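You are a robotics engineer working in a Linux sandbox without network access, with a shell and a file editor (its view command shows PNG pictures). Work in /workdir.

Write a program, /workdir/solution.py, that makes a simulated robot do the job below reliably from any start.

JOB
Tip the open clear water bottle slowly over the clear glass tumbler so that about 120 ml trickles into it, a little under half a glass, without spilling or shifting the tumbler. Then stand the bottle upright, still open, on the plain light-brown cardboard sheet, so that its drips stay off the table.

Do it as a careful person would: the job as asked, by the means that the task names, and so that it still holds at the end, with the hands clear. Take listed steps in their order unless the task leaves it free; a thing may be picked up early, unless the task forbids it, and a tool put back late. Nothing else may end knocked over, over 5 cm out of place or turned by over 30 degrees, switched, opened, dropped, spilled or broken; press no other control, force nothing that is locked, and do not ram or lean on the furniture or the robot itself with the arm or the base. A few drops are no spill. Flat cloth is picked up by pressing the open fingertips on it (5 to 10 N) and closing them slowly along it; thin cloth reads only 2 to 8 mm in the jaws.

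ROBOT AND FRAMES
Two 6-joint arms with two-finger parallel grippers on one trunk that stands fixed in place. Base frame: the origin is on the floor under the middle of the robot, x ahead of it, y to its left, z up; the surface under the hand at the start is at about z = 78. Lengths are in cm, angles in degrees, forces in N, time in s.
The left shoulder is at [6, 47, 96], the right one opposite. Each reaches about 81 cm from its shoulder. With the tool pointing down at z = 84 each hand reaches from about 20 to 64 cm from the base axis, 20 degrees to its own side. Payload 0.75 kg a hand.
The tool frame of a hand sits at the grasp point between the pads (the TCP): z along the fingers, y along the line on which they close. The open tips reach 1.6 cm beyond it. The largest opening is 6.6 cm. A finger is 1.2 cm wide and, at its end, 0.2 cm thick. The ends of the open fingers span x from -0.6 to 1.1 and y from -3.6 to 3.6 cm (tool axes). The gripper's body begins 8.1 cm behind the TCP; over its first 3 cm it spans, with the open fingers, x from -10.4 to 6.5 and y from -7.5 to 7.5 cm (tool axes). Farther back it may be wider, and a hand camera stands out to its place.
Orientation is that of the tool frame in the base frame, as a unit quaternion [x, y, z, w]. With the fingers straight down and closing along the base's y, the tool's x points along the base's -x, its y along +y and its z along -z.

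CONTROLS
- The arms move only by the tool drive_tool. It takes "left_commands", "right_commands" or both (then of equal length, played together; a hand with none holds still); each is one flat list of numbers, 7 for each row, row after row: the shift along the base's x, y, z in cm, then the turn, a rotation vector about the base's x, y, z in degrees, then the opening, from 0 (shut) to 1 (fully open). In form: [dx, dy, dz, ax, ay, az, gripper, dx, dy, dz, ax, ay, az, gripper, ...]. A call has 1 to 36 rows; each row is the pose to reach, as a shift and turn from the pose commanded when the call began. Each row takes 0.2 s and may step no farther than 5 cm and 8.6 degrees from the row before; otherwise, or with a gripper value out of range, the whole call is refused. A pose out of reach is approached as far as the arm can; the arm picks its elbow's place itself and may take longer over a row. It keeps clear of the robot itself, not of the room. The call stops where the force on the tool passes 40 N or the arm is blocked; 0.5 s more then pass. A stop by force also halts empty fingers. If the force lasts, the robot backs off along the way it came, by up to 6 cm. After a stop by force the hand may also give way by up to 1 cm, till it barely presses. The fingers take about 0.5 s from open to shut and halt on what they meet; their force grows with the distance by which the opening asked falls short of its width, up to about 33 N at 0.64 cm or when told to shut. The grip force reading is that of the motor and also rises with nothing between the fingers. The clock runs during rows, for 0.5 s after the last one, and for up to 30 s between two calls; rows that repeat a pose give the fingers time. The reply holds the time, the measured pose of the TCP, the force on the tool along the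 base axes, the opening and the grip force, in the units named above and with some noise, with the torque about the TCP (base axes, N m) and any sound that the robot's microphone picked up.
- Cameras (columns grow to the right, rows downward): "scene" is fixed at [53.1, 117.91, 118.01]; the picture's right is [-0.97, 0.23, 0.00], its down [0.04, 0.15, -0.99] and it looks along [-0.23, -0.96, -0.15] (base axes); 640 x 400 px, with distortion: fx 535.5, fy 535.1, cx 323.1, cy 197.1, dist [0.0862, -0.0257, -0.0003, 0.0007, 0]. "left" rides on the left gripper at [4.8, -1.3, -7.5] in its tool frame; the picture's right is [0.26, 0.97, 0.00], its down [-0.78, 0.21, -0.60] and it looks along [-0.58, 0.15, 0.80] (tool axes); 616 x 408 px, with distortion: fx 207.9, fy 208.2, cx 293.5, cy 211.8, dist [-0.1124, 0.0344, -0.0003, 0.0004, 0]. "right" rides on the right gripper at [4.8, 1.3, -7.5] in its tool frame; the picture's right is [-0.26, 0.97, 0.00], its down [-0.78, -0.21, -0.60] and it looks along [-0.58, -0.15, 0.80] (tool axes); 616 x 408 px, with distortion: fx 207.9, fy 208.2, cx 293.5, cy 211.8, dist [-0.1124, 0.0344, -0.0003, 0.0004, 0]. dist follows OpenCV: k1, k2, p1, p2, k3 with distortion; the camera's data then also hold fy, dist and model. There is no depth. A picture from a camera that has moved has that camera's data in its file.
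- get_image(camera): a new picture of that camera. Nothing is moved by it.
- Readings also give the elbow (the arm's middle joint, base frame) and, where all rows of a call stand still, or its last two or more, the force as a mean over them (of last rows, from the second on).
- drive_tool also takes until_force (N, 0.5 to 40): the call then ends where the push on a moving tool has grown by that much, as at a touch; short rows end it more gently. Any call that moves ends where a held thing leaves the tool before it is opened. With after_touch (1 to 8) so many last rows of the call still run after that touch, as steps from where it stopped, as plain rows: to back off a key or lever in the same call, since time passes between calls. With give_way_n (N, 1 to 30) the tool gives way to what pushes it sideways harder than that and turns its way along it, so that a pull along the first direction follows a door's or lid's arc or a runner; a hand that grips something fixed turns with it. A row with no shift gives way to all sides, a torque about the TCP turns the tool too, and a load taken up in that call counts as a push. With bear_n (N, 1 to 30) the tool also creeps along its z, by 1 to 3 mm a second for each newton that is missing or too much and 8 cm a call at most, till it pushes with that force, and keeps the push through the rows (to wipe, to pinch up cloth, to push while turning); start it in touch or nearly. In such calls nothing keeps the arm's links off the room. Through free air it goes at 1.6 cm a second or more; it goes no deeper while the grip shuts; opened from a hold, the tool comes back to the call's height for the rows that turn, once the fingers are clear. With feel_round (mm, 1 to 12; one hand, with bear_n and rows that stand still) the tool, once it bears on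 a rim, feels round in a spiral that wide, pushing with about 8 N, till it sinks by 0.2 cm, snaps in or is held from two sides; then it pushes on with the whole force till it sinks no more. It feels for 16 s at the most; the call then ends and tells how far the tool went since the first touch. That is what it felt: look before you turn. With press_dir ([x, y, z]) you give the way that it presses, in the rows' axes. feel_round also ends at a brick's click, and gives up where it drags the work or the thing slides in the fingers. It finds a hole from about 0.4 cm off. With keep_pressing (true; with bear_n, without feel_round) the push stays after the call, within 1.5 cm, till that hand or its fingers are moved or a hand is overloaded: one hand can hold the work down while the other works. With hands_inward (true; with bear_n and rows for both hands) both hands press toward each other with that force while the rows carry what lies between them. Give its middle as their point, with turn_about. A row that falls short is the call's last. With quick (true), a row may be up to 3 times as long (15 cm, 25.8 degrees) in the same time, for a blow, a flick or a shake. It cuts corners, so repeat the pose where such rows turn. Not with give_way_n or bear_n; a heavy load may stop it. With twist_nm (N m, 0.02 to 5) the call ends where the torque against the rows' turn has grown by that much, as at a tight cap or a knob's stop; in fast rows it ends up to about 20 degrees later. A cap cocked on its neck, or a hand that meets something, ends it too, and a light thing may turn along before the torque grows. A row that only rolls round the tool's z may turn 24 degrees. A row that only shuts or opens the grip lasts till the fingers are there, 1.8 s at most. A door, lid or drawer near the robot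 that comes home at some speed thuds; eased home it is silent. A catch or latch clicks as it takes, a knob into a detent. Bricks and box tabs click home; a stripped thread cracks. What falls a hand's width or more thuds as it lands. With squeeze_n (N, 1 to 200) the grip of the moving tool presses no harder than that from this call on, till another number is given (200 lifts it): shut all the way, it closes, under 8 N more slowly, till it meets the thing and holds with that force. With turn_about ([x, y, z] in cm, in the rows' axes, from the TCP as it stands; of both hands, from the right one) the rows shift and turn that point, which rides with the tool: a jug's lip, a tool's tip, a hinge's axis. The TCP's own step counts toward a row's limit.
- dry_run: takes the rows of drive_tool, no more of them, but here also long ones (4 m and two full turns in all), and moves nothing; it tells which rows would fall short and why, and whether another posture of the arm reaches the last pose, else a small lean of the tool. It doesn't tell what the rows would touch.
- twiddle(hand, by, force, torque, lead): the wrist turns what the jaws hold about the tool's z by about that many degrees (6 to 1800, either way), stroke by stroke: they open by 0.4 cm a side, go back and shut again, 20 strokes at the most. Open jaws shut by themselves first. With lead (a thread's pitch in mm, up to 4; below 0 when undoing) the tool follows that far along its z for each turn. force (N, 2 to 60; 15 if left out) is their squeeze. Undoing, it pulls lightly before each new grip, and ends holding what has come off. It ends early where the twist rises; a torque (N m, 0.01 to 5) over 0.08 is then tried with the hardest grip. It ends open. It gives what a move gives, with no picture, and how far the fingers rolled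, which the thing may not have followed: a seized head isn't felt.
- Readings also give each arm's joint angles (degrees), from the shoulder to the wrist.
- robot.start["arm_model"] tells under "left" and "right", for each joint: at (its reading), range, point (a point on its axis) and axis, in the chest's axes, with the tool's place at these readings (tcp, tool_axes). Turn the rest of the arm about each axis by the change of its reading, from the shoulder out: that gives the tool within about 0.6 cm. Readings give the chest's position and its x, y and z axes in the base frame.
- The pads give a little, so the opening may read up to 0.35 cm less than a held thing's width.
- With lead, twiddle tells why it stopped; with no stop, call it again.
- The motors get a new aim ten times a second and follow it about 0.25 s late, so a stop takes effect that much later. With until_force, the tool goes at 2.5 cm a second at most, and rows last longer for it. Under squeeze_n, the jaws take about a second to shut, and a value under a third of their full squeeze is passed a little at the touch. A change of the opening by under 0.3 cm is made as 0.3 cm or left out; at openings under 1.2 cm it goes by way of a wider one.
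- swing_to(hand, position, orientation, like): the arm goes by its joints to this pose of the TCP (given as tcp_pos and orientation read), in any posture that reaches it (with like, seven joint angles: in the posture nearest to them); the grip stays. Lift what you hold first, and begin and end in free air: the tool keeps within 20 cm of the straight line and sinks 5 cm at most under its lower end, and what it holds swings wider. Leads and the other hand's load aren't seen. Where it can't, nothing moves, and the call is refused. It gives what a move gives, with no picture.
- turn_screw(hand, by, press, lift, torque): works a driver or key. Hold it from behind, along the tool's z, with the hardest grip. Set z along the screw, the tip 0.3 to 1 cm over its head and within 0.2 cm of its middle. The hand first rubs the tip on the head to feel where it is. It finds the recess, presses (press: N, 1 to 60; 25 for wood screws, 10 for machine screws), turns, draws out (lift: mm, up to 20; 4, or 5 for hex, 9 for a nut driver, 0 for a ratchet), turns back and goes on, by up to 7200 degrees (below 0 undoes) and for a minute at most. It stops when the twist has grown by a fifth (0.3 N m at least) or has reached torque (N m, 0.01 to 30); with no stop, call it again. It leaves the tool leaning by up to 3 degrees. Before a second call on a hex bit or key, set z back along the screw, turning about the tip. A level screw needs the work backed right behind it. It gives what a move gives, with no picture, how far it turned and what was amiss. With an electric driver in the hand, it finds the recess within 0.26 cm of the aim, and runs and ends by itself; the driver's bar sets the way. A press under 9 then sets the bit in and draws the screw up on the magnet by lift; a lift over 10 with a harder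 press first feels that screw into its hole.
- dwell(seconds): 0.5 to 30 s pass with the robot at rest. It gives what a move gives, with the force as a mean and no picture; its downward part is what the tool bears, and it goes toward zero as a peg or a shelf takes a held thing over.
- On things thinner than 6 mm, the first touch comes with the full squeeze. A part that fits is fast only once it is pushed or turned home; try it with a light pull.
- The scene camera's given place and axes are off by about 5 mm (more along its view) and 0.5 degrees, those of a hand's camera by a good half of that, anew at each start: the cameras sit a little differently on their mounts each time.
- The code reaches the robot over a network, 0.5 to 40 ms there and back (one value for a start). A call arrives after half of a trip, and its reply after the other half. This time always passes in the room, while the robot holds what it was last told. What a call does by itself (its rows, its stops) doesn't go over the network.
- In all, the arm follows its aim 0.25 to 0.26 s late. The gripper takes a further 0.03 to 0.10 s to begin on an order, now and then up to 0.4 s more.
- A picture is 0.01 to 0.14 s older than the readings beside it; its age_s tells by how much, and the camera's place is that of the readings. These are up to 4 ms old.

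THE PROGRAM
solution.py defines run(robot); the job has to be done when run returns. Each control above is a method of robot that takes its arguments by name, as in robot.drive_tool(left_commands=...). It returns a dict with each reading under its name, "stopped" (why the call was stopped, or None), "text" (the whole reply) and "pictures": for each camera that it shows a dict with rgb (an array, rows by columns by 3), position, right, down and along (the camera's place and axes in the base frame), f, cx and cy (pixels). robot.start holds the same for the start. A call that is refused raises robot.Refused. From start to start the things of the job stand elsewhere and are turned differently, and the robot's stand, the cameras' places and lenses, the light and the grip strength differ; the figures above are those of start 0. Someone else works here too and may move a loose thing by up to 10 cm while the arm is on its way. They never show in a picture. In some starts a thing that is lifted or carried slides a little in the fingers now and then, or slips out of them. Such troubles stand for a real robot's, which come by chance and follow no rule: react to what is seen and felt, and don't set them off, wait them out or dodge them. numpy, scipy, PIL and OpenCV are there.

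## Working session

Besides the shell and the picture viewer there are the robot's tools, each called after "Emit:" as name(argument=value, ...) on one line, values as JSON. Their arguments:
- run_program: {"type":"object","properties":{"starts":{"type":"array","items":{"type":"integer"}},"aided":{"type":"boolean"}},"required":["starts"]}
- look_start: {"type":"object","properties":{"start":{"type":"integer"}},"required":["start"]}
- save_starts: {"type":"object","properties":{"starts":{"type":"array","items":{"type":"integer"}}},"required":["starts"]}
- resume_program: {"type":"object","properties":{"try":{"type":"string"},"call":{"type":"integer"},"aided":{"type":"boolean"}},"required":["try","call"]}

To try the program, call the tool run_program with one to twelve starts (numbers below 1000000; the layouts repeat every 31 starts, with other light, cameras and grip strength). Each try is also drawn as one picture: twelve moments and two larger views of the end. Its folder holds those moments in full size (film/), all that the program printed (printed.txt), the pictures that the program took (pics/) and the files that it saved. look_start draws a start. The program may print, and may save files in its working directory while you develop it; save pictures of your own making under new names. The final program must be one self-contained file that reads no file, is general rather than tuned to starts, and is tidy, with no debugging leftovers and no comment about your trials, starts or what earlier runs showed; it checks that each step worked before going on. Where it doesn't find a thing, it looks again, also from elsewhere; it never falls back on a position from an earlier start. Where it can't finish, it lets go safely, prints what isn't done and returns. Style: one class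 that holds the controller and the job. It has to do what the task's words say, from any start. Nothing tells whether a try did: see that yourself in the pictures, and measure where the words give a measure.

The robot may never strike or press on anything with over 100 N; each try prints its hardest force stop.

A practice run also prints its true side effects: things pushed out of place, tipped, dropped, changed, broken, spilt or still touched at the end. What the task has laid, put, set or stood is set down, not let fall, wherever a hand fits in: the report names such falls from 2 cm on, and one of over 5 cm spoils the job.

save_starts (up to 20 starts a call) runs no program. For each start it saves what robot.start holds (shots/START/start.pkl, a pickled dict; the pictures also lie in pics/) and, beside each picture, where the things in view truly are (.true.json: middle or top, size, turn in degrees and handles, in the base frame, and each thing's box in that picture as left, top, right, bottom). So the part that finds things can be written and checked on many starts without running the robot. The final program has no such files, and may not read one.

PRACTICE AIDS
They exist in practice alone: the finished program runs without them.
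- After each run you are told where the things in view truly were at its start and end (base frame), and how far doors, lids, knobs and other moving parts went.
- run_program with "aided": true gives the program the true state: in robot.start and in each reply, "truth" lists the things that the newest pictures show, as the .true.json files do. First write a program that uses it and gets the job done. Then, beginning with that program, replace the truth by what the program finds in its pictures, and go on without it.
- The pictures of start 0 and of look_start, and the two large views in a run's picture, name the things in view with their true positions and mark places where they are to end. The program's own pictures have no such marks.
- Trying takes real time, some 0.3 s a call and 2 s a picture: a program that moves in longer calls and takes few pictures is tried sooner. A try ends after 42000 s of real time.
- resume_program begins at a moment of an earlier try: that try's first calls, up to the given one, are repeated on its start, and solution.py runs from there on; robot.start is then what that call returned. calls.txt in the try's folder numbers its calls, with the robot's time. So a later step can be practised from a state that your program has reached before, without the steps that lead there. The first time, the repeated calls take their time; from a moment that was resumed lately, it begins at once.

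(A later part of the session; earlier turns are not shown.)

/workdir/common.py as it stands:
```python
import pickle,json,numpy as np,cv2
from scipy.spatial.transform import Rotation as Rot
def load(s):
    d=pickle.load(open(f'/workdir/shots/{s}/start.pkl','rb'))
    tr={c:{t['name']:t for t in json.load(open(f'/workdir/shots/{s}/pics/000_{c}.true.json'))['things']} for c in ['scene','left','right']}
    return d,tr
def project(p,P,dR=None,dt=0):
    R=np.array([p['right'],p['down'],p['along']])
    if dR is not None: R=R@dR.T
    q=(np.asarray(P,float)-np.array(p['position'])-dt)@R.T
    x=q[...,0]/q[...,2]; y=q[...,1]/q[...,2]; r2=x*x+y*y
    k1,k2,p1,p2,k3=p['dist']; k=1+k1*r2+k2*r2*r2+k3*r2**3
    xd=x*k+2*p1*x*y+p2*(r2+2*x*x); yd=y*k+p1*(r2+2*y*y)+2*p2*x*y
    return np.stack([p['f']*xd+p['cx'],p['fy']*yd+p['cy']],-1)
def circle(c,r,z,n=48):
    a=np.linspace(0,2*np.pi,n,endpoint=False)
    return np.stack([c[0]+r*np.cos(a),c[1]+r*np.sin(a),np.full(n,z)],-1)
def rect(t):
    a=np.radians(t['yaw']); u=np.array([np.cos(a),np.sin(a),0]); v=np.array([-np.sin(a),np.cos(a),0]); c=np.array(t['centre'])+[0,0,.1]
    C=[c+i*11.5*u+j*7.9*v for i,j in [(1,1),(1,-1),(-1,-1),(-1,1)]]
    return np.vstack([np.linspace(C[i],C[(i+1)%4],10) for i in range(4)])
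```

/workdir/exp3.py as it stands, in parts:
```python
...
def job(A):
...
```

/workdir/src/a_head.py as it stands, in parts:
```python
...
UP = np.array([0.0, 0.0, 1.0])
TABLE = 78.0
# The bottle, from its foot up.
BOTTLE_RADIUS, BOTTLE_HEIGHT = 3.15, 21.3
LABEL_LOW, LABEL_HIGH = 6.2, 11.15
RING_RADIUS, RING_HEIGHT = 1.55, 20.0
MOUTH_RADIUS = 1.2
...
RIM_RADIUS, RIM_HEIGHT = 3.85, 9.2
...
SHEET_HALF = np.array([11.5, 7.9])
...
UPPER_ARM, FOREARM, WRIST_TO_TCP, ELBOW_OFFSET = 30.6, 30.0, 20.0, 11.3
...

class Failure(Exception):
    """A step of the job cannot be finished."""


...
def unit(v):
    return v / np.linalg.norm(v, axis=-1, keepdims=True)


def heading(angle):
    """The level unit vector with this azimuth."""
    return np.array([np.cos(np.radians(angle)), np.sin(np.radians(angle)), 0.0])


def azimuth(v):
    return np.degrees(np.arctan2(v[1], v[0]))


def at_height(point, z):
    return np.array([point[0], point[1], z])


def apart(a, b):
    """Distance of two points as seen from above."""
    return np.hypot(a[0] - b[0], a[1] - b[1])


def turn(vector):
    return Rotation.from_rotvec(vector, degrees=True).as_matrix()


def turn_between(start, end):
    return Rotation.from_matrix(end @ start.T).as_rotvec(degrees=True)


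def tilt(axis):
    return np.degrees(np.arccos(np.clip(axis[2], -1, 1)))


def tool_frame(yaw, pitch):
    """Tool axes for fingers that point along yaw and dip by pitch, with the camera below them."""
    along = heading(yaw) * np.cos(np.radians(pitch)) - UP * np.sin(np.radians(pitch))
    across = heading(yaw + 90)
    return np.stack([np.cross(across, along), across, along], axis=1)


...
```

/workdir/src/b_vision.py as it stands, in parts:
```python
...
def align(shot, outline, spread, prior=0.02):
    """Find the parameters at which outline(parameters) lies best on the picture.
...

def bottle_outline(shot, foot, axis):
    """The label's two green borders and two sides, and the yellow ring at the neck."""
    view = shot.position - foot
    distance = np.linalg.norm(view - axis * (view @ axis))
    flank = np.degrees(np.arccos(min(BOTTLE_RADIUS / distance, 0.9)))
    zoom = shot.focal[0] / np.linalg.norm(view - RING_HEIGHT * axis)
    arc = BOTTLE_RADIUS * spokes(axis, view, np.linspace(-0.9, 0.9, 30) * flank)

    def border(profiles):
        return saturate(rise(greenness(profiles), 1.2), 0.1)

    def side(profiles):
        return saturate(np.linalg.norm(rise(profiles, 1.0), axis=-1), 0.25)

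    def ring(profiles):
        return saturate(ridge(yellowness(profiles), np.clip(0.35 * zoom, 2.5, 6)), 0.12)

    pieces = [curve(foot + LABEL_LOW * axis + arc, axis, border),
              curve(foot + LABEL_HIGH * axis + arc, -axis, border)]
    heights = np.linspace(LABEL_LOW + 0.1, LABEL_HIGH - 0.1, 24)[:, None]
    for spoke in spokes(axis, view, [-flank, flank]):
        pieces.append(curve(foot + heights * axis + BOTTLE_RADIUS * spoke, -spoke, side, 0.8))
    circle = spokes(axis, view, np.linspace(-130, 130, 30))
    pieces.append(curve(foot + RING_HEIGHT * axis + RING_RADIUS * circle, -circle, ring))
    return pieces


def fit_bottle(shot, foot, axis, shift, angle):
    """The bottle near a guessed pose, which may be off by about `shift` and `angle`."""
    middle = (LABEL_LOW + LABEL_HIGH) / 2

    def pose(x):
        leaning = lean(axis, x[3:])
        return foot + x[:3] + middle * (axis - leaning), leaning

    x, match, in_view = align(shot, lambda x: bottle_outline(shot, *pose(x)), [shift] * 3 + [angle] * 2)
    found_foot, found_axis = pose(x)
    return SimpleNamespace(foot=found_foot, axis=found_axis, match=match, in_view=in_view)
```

```bash
cd /workdir; python3 - <<'E'
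from common import *
# front top edge of the robot's beam: a line along y at (x,z)
A=[];B=[]
for s,px in [(0,[(306,218),(488,392)]),(7,[(310,151),(205,392)]),(6,[(270,160),(500,392)]),(9,[(346,204),(600,384)])]:
    d,_=load(s); p=d['pictures']['scene']
    for u,v in px:
        x,y=cv2.undistortPoints(np.array([[[u,v]]],float),np.array([[p['f'],0,p['cx']],[0,p['fy'],p['cy']],[0,0,1]]),p['dist'])[0,0]
        r=x*p['right']+y*p['down']+p['along']; n=np.array([r[2],-r[0]]); n/=np.linalg.norm(n); A.append(n); B.append(n@p['position'][[0,2]])
x=np.linalg.lstsq(np.array(A),np.array(B),rcond=None)[0]; print(x,np.round(np.array(A)@x-B,1))
E
python3 - <<'E'
import re
p='/workdir/src/a_head.py'; s=open(p).read()
s=s.replace("3.15, 21.3","3.2, 21.3").replace("6.2, 11.15","6.25, 11.3").replace("1.55, 20.0","1.5, 19.95")
s=s.replace('''

class Failure''','''# The hand as balls: tool x, y, z and radius.
HAND = np.array([[0, 3.6, 0, 1], [0, -3.6, 0, 1], [0, 5, -5, 2], [0, -5, -5, 2], [0, 6, -9.5, 2],
                 [0, -6, -9.5, 2], [4.5, 0, -8.5, 2], [-8, 0, -9.5, 3], [0, 0, -14, 4], [0, 0, -20, 4.5]])
BEAM_FRONT, BEAM_TOP = 18.0, 83.0  # the beam that carries the arms

# The way of doing the job.
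AMOUNT = 120.0
GRIP_HEIGHT, GRIP_DEPTH, GRIP_PITCH, SQUEEZE = 9.5, 0.7, 12.0, 20.0
STAND_OFF = 14.0  # from here the hand goes straight in to the bottle
CARRY_HEIGHT = 5.0  # of the bottle's foot over the table
HIGH = 112.0  # the hand clears everything on the table at this height
READY_TILT, POUR_TILT, MAX_TILT = 58.0, 82.0, 92.0
LIP_BEFORE_MIDDLE, LIP_OVER_RIM = 0.5, 3.0  # at POUR_TILT


class Failure''')
open(p,'w').write(s)
p='/workdir/src/b_vision.py'; s=open(p).read()
s=s.replace('def bottle_outline(shot, foot, axis):','def bottle_outline(shot, foot, axis, waist=BOTTLE_RADIUS):').replace("heights * axis + BOTTLE_RADIUS * spoke","heights * axis + waist * spoke")
s=s.replace('''def fit_bottle(shot, foot, axis, shift, angle):
    """The bottle near a guessed pose, which may be off by about `shift` and `angle`."""''','''def fit_bottle(shot, foot, axis, shift, angle, waist=BOTTLE_RADIUS):
    """The bottle near a guessed pose, which may be off by about `shift` and `angle`."""''')
s=s.replace("x, match, in_view = align(shot, lambda x: bottle_outline(shot, *pose(x)), [shift] * 3 + [angle] * 2)","x, match, in_view = align(shot, lambda x: bottle_outline(shot, *pose(x), waist),\n                              [shift] * 3 + [angle] * 2)")
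open(p,'w').write(s)
E
cat > src/c_plan.py <<'E'

# ---------------------------------------------------------------- planning

def arm_joints(shoulder, position, rotation):
    """Waist, shoulder, elbow and the three wrist angles for a pose, and the wrist's distance."""
    wrist = position - WRIST_TO_TCP * rotation[:, 2] - shoulder
    span = np.linalg.norm(wrist)
    rise_angle = np.degrees(np.arcsin(wrist[2] / span))
    half_bend = np.degrees(np.arccos(min(span / (UPPER_ARM + FOREARM), 1.0)))
    dip = half_bend - rise_angle
    upper = 90 - rise_angle - half_bend - ELBOW_OFFSET
    m = tool_frame(azimuth(wrist), dip).T @ rotation
    side = 1.0 if m[0, 2] >= 0 else -1.0
    wrist_angles = np.degrees([np.arctan2(side * m[1, 2], side * m[0, 2]),
                               side * np.arccos(np.clip(m[2, 2], -1, 1)),
                               np.arctan2(side * m[2, 1], -side * m[2, 0])])
    return np.r_[azimuth(wrist), upper, 90 + dip - upper, wrist_angles], span


def strain(shoulder, position, rotation, bend):
    """How awkward a pose is with the wrist bent down (bend 1) or up (-1); over 5 it won't do."""
    angles, span = arm_joints(shoulder, position, rotation)
    closeness = apart(position - WRIST_TO_TCP * rotation[:, 2], shoulder)
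    excesses = [(span - 51) / 3.5, (26 - closeness) / 4.5, (angles[1] - 60) / 4,
                (18 - bend * angles[4]) / 7, (abs(angles[4]) - 85) / 8,
                (abs(angles[3]) - 70) / 8, (abs(angles[5]) - 150) / 9]
    return sum(max(0.0, e) ** 2 for e in excesses)


def crowding(position, rotation, tumbler, balls=HAND):
    """How near the hand comes to the tumbler and the robot's beam; over 5 it won't do."""
    centres = position + balls[:, :3] @ rotation.T
    gaps = [np.hypot(np.maximum(np.hypot(*(centres - tumbler).T[:2]) - RIM_RADIUS, 0),
                     np.maximum(centres[:, 2] - TABLE - RIM_HEIGHT, 0)),
            np.hypot(np.maximum(centres[:, 0] - BEAM_FRONT, 0), np.maximum(centres[:, 2] - BEAM_TOP, 0)) + 2]
    return sum(max(0.0, 4.0 - (gap - balls[:, 3]).min()) ** 2 for gap in gaps)


def between(start, end, shares):
    """Poses on the straight way from one pose to another."""
    twist = turn_between(start[1], end[1])
    return [(start[0] + s * (end[0] - start[0]), turn(s * twist) @ start[1]) for s in shares]


def side_approach(shoulder, foot, tumbler, back):
    """The best direction from which to hold a bottle that stands at foot, and its cost."""
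    def cost(yaw):
        rotation = tool_frame(yaw, GRIP_PITCH)
        spots = [foot + GRIP_HEIGHT * UP - d * heading(yaw) for d in np.linspace(-GRIP_DEPTH, back, 4)]
        return (max(strain(shoulder, p, rotation, -1) for p in spots)
                + max(crowding(p, rotation, tumbler) for p in spots) + ((yaw - radial) / 70) ** 2)

    radial = azimuth(foot - shoulder)
    return min((cost(yaw), yaw) for yaw in radial + np.arange(-80, 81, 10))


def lip_of(foot, axis):
    """The lowest point of the bottle's mouth."""
    return foot + BOTTLE_HEIGHT * axis - MOUTH_RADIUS * unit(UP - axis * axis[2] + 1e-9)


def rolled(upright, grip, sense, angle):
    """The tool rolled about its fingers till the bottle is tipped by angle, to the left for sense 1."""
    rolls = np.arange(0.0, 125.0, 5.0)
    tilts = [tilt(upright @ turn([0, 0, -sense * roll]) @ grip.axis) for roll in rolls]
    return upright @ turn([0, 0, -sense * np.interp(angle, tilts[3:], rolls[3:])])


def pour_position(upright, grip, sense, rim):
    """Where the TCP has to stay for the lip to pass over the middle of the rim."""
    rotation = rolled(upright, grip, sense, POUR_TILT)
    axis = rotation @ grip.axis
    goal = rim + LIP_OVER_RIM * UP - LIP_BEFORE_MIDDLE * unit(at_height(axis, 0))
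    return goal - lip_of(rotation @ grip.foot, axis)


def plan_pour(shoulder, grip, sense, tumbler):
    """The best tool axes, with the bottle still upright, for pouring, and their cost."""
    def cost(yaw):
        upright = tool_frame(yaw, GRIP_PITCH)
        position = pour_position(upright, grip, sense, at_height(tumbler, TABLE + RIM_HEIGHT))
        poses = [(at_height(position, TABLE + GRIP_HEIGHT + CARRY_HEIGHT), upright),
                 (position, rolled(upright, grip, sense, MAX_TILT))]
        return (max(strain(shoulder, *pose, -1) for pose in poses)
                + max(crowding(*pose, tumbler + 99) for pose in poses) + ((yaw - radial) / 70) ** 2)

    radial = azimuth(tumbler - shoulder)
    best, yaw = min((cost(yaw), yaw) for yaw in radial + np.arange(-60, 61, 5))
    return best, tool_frame(yaw, GRIP_PITCH)


def plan_place(shoulder, sheet, tumbler):
    """The best spot on the sheet and direction for standing the bottle there, and their cost."""
    room = SHEET_HALF - BOTTLE_RADIUS - 1.8
    sides = np.stack([heading(sheet.yaw), heading(sheet.yaw + 90)])
    inward = sides @ unit(at_height(shoulder - sheet.centre, 0))
    options = []
    for way in (-5, -2.5, 0, 2, 4, 6, 9, 16):
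        spot = sheet.centre + np.clip(way * inward, -room, room) @ sides
        cost, yaw = side_approach(shoulder, spot, tumbler, 7.0)
        options.append((cost + (apart(spot, sheet.centre) / 4) ** 2, spot, yaw))
    return min(options, key=lambda option: option[0])


def plan_carry(shoulder, start, end, grip, tumbler):
    """Poses by which the upright bottle gets past the tumbler: straight on, or by way of one more."""
    bottle = [np.r_[grip.foot + h * grip.axis, BOTTLE_RADIUS] for h in (1, 5, 9)]
    balls = np.vstack([HAND, bottle])

    def cost(stops):
        poses = [pose for a, b in zip([start] + stops, stops) for pose in between(a, b, np.arange(1, 7) / 7)]
        return (max(crowding(*pose, tumbler, balls) for pose in poses)
                + max(strain(shoulder, *pose, -1) for pose in poses) / 2)

    if cost([end]) < 0.5:
        return [end]
    (middle, rotation), = between(start, end, [0.5])
    detours = [d * heading(a) for d in (6, 12, 18) for a in range(0, 360, 30)] + [12 * UP]
    options = [(cost([end]), [end])]
    for detour in detours:
        stops = [(middle + detour, rotation), end]
        options.append((cost(stops) + np.linalg.norm(detour) / 25 + detour[2] / 6, stops))
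    return min(options, key=lambda option: option[0])[1]


def plan_look(shoulder, mount, target, distance, height):
    """A tool pose whose camera sees the target from about this far away and this far above it."""
    options = []
    radial = azimuth(target - shoulder)
    for extra in (0, 2, 4, 6, 9, 12, 16, 22):
        for swerve in (0, -25, 25):
            camera = target - (distance + extra) * heading(radial + swerve) + (height + 0.3 * extra) * UP
            downward = np.degrees(np.arctan2(camera[2] - target[2], distance + extra))
            for pitch in range(30, 96, 5):
                rotation = tool_frame(radial + swerve, pitch)
                position = camera - rotation @ mount.position
                off_axis = downward - (pitch - 37)
                cost = (strain(shoulder, position, rotation, 1) + ((off_axis - 22) / 12) ** 2
                        + (extra / 4) ** 2 + (swerve / 25) ** 2)
                options.append((cost, position, rotation))
    return min(options, key=lambda option: option[0])[1:]

E
sed -i 's/\[ab\]_/[abc]_/' vis.py
cat > t5.py <<'E'
from vis import *
import time
SH={'left':np.array([6,47,96.]),'right':np.array([6,-47,96.])}
R=tool_frame(0,GRIP_PITCH); grip=SimpleNamespace(foot=R.T@(-GRIP_HEIGHT*UP-GRIP_DEPTH*heading(0)),axis=R.T@UP)
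print(tilt(rolled(R,grip,1,80)@grip.axis),rolled(R,grip,1,80)@grip.axis)
for s in range(31):
    T={t['name']:t for t in json.load(open(f'shots/{s}/pics/000_scene.true.json'))['things']}
    b=at_height(T['water bottle']['centre'],78); t=at_height(T['tumbler']['centre'],78); sheet=SimpleNamespace(centre=at_height(T['packing board']['centre'],78),yaw=T['packing board']['yaw'])
    o=f'{s:2d}'; t0=time.time()
    for h,sense in [('right',1),('left',-1)]:
        S=SH[h]; cg,yg=side_approach(S,b,t,STAND_OFF); cp,U=plan_pour(S,grip,sense,t); cs,spot,ys=plan_place(S,sheet,t)
        p=pour_position(U,grip,sense,at_height(t,87.2))
        o+=f' | {h[0]} grasp {cg:4.1f} {yg-azimuth(b-S):3.0f} pour {cp:4.1f} {azimuth(U[:,2])-azimuth(t-S):3.0f} d{arm_joints(S,p,U)[1]:.0f} place {cs:4.1f} {ys-azimuth(spot-S):3.0f} {apart(spot,sheet.centre):.0f} ={cg+cp+cs:5.1f}'
    print(o)
print(time.time()-t0,p)
E
python3 t5.py
```

```text
[22.39782616 87.82075193] [ 0.3  0.4 -2.4  3.1 -0.1 -3.1  1.7  0.3]
80.00166833355611 [-0.18  0.97  0.17]
 0 | r grasp  0.0   0 pour 11.7 -30 d58 place  1.4 -30 2 = 13.1 | l grasp  3.5  30 pour  0.0 -10 d26 place  1.9   0 3 =  5.5
 1 | r grasp  0.0   0 pour  3.9 -25 d57 place  0.3  30 0 =  4.2 | l grasp  0.1  20 pour  0.0   0 d41 place  3.5   0 6 =  3.6
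 2 | r grasp  7.2  20 pour  0.0 -10 d51 place  2.0 -30 2 =  9.2 | l grasp 15.3 -40 pour  0.0   0 d36 place  7.6   0 7 = 22.8
 3 | r grasp  0.0   0 pour  0.0   0 d48 place  2.7  30 5 =  2.7 | l grasp  4.2 -30 pour  0.0   0 d34 place 20.2   0 3 = 24.4
 4 | r grasp  0.1  20 pour  0.5 -30 d53 place  2.1  30 3 =  2.6 | l grasp  0.2 -30 pour  0.0   0 d45 place  2.3   0 4 =  2.6
 5 | r grasp  0.0   0 pour 61.0 -10 d66 place  0.3  30 0 = 61.3 | l grasp  0.0   0 pour  0.0   0 d27 place  0.0   0 0 =  0.0
 6 | r grasp  0.0   0 pour  0.0  -5 d51 place  0.8 -30 3 =  0.8 | l grasp  3.3 -40 pour  0.0   0 d28 place  0.4   0 2 =  3.8
 7 | r grasp  0.0 -10 pour  0.0   0 d47 place  2.2  30 3 =  2.3 | l grasp  3.3 -40 pour  0.0   0 d32 place  5.0  10 7 =  8.3
 8 | r grasp  0.1   0 pour 69.9 -10 d69 place  0.3  30 0 = 70.2 | l grasp  0.0 -10 pour  0.0   0 d43 place  0.0   0 0 =  0.0
 9 | r grasp  0.0   0 pour 56.1 -10 d64 place  1.1  30 2 = 57.2 | l grasp  0.5   0 pour  0.0   0 d48 place  0.1   0 0 =  0.6
10 | r grasp  0.0 -10 pour  0.1 -15 d51 place  2.2 -30 3 =  2.3 | l grasp  4.0  20 pour  0.0  -0 d43 place 14.3 -10 7 = 18.3
11 | r grasp  0.1  20 pour  0.0 -15 d51 place  0.9  30 3 =  1.0 | l grasp 11.1  30 pour  0.0 -15 d26 place  0.0   0 0 = 11.2
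12 | r grasp  0.0   0 pour 14.9 -30 d59 place  0.2  30 0 = 15.0 | l grasp  0.2 -30 pour  0.0   5 d51 place  0.5   0 2 =  0.7
13 | r grasp  5.0  20 pour  0.0   0 d50 place  1.8  30 3 =  6.8 | l grasp  1.5 -30 pour  0.0   0 d30 place  1.9   0 4 =  3.4
14 | r grasp  0.0   0 pour  0.0   0 d49 place  0.3  30 0 =  0.3 | l grasp  2.0 -30 pour  0.0   0 d31 place  0.1  20 0 =  2.1
15 | r grasp  0.1 -20 pour  0.0 -10 d51 place  1.9  30 3 =  2.0 | l grasp  1.9  30 pour  0.0   0 d30 place  1.5   0 4 =  3.3
16 | r grasp  0.5   0 pour 54.2 -10 d63 place  0.9  30 3 = 55.7 | l grasp  7.3  40 pour  0.0   0 d41 place  3.4   0 6 = 10.7
17 | r grasp  0.2  20 pour  1.4 -30 d55 place  2.6  30 5 =  4.2 | l grasp  0.3 -30 pour  0.0  -0 d39 place  1.2   0 3 =  1.5
18 | r grasp  0.0   0 pour  0.7 -30 d54 place  1.4 -30 3 =  2.1 | l grasp  0.1  20 pour  0.0   0 d43 place  2.3   0 4 =  2.4
19 | r grasp  0.0   0 pour  2.7 -25 d57 place  0.2  30 0 =  2.9 | l grasp  4.9  40 pour  0.0   0 d26 place  0.0   0 0 =  4.9
20 | r grasp  0.2  30 pour  0.0   0 d44 place  5.8  30 3 =  5.9 | l grasp  9.3 -40 pour  0.0   0 d33 place  5.2  10 7 = 14.5
21 | r grasp  0.0   0 pour  0.6 -30 d53 place  0.5 -30 0 =  1.1 | l grasp  0.5 -30 pour  0.0   0 d41 place  3.6   0 6 =  4.1
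22 | r grasp  0.0  10 pour  0.0   0 d46 place  1.3  30 2 =  1.3 | l grasp  0.2 -30 pour  0.0   0 d33 place  0.7  10 2 =  0.9
23 | r grasp  0.0   0 pour  5.0 -25 d58 place  0.1  20 0 =  5.1 | l grasp  3.1  10 pour  0.0   0 d29 place  0.0   0 0 =  3.1
24 | r grasp  0.0   0 pour  0.2 -25 d52 place  0.2  30 0 =  0.4 | l grasp  2.7 -30 pour  0.0   0 d43 place  0.0   0 0 =  2.7
25 | r grasp  0.0   0 pour  0.0   0 d50 place  0.2  30 0 =  0.2 | l grasp  0.2 -30 pour  0.0  -5 d27 place  0.1  20 0 =  0.3
26 | r grasp  0.0   0 pour 54.7 -10 d63 place  0.2  30 0 = 55.0 | l grasp  5.6  30 pour  0.0   0 d27 place  2.8   0 4 =  8.4
27 | r grasp  0.2 -30 pour  0.1 -15 d51 place  6.5  30 3 =  6.8 | l grasp  0.2   0 pour  0.0   0 d48 place 17.5   0 7 = 17.7
28 | r grasp  0.0   0 pour  0.1 -20 d52 place  0.3  30 0 =  0.4 | l grasp 14.7  30 pour  0.0   0 d46 place  1.2   0 4 = 15.9
29 | r grasp  0.0   0 pour 51.9 -25 d60 place  0.5 -30 0 = 52.3 | l grasp  5.1 -20 pour  0.0   0 d30 place  1.0   0 2 =  6.1
30 | r grasp  0.3  30 pour  2.3 -30 d56 place  2.8 -30 4 =  5.4 | l grasp  0.1 -20 pour  0.0   0 d36 place  4.7   0 7 =  4.8
0.18918895721435547 [56.16 25.25 89.62]
```

```bash
cd /workdir && ls -la . src runs && cat src/a_head.py
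```

```text
.:
total 116
drwxr-xr-x  8 agent agent 4096 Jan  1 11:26 .
drwxr-xr-x 22 root  root  4096 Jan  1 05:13 ..
-rw-r--r--  1 agent agent 2074 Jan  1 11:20 avg.py
-rw-r--r--  1 agent agent 1167 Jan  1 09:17 common.py
-rw-r--r--  1 agent agent  570 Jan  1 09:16 crop.py
-rw-r--r--  1 agent agent 1143 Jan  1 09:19 exp1.py
-rw-r--r--  1 agent agent 1139 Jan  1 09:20 exp2.py
-rw-r--r--  1 agent agent 1352 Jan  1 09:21 exp3.py
-rw-r--r--  1 agent agent 3120 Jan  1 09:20 explib.py
-rw-r--r--  1 agent agent  521 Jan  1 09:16 mont.py
-rw-r--r--  1 agent agent 1245 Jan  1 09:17 ov.py
drwxr-xr-x  2 agent agent 4096 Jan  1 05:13 pics
-rw-r--r--  1 agent agent  779 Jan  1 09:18 reach.py
drwxr-xr-x  5 agent agent 4096 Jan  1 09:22 runs
drwxr-xr-x 42 agent agent 4096 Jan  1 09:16 shots
-rw-r--r--  1 agent agent 4472 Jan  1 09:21 solution.py
drwxr-xr-x  2 agent agent 4096 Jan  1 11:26 src
drwxr-xr-x  3 agent agent 4096 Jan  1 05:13 start0
-rw-r--r--  1 agent agent  644 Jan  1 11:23 t1.py
-rw-r--r--  1 agent agent  922 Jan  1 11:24 t2.py
-rw-r--r--  1 agent agent 1131 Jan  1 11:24 t3.py
-rw-r--r--  1 agent agent 1006 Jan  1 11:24 t4.py
-rw-r--r--  1 agent agent 1106 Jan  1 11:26 t5.py
-rw-r--r--  1 agent agent  541 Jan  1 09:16 tbl.py
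-rw-r--r--  1 agent agent  894 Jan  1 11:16 tq.py
drwxr-xr-x  2 agent agent 4096 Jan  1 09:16 view
-rw-r--r--  1 agent agent 1232 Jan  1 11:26 vis.py

runs:
total 20
drwxr-xr-x 5 agent agent 4096 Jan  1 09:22 .
drwxr-xr-x 8 agent agent 4096 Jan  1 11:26 ..
drwxr-xr-x 4 agent agent 4096 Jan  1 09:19 003_start1
drwxr-xr-x 4 agent agent 4096 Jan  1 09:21 004_start1
drwxr-xr-x 4 agent agent 4096 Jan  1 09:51 005_start1

src:
total 32
drwxr-xr-x 2 agent agent 4096 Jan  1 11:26 .
drwxr-xr-x 8 agent agent 4096 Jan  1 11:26 ..
-rw-r--r-- 1 agent agent 3343 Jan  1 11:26 a_head.py
-rw-r--r-- 1 agent agent 9062 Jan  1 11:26 b_vision.py
-rw-r--r-- 1 agent agent 7191 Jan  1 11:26 c_plan.py
"""Pour about 120 ml from the water bottle into the tumbler, then stand the bottle on the cardboard.

One hand takes the bottle from the side and tips it by rolling its wrist. The other hand's camera
watches the bottle's mouth and the water level. Lengths are in cm, angles in degrees, volumes in ml.
"""
from types import SimpleNamespace

import cv2
import numpy as np
from scipy import ndimage
from scipy.spatial.transform import Rotation

UP = np.array([0.0, 0.0, 1.0])
TABLE = 78.0

# The bottle, from its foot up.
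BOTTLE_RADIUS, BOTTLE_HEIGHT = 3.2, 21.3
LABEL_LOW, LABEL_HIGH = 6.25, 11.3
RING_RADIUS, RING_HEIGHT = 1.5, 19.95
MOUTH_RADIUS = 1.2

# The tumbler; its inside is a cone.
RIM_RADIUS, RIM_HEIGHT = 3.85, 9.2
FLOOR_RADIUS, FLOOR_HEIGHT = 3.2, 0.8
INNER_RIM_RADIUS = 3.7

SHEET_HALF = np.array([11.5, 7.9])

# The arms.
UPPER_ARM, FOREARM, WRIST_TO_TCP, ELBOW_OFFSET = 30.6, 30.0, 20.0, 11.3
# Outline of a finger as its camera sees it: tool x, distance out from the pad, tool z.
FINGER = np.array([[-0.77, 0.0, -2.0], [-0.06, 0.0, 1.6], [0.91, 0.0, 1.6], [1.35, 1.37, -1.0]])
# The hand as balls: tool x, y, z and radius.
HAND = np.array([[0, 3.6, 0, 1], [0, -3.6, 0, 1], [0, 5, -5, 2], [0, -5, -5, 2], [0, 6, -9.5, 2],
                 [0, -6, -9.5, 2], [4.5, 0, -8.5, 2], [-8, 0, -9.5, 3], [0, 0, -14, 4], [0, 0, -20, 4.5]])
BEAM_FRONT, BEAM_TOP = 18.0, 83.0  # the beam that carries the arms

# The way of doing the job.
AMOUNT = 120.0
GRIP_HEIGHT, GRIP_DEPTH, GRIP_PITCH, SQUEEZE = 9.5, 0.7, 12.0, 20.0
STAND_OFF = 14.0  # from here the hand goes straight in to the bottle
CARRY_HEIGHT = 5.0  # of the bottle's foot over the table
HIGH = 112.0  # the hand clears everything on the table at this height
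READY_TILT, POUR_TILT, MAX_TILT = 58.0, 82.0, 92.0
LIP_BEFORE_MIDDLE, LIP_OVER_RIM = 0.5, 3.0  # at POUR_TILT


class Failure(Exception):
    """A step of the job cannot be finished."""


# ---------------------------------------------------------------- geometry

def unit(v):
    return v / np.linalg.norm(v, axis=-1, keepdims=True)


def heading(angle):
    """The level unit vector with this azimuth."""
    return np.array([np.cos(np.radians(angle)), np.sin(np.radians(angle)), 0.0])


def azimuth(v):
    return np.degrees(np.arctan2(v[1], v[0]))


def at_height(point, z):
    return np.array([point[0], point[1], z])


def apart(a, b):
    """Distance of two points as seen from above."""
    return np.hypot(a[0] - b[0], a[1] - b[1])


def turn(vector):
    return Rotation.from_rotvec(vector, degrees=True).as_matrix()


def turn_between(start, end):
    return Rotation.from_matrix(end @ start.T).as_rotvec(degrees=True)


def tilt(axis):
    return np.degrees(np.arccos(np.clip(axis[2], -1, 1)))


def tool_frame(yaw, pitch):
    """Tool axes for fingers that point along yaw and dip by pitch, with the camera below them."""
    along = heading(yaw) * np.cos(np.radians(pitch)) - UP * np.sin(np.radians(pitch))
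    across = heading(yaw + 90)
    return np.stack([np.cross(across, along), across, along], axis=1)


def spokes(axis, toward, angles):
    """Unit vectors square to the axis, at these angles from the side that faces `toward`."""
    front = unit(toward - axis * (toward @ axis))
    angles = np.radians(angles)[:, None]
    return np.cos(angles) * front + np.sin(angles) * np.cross(axis, front)
```

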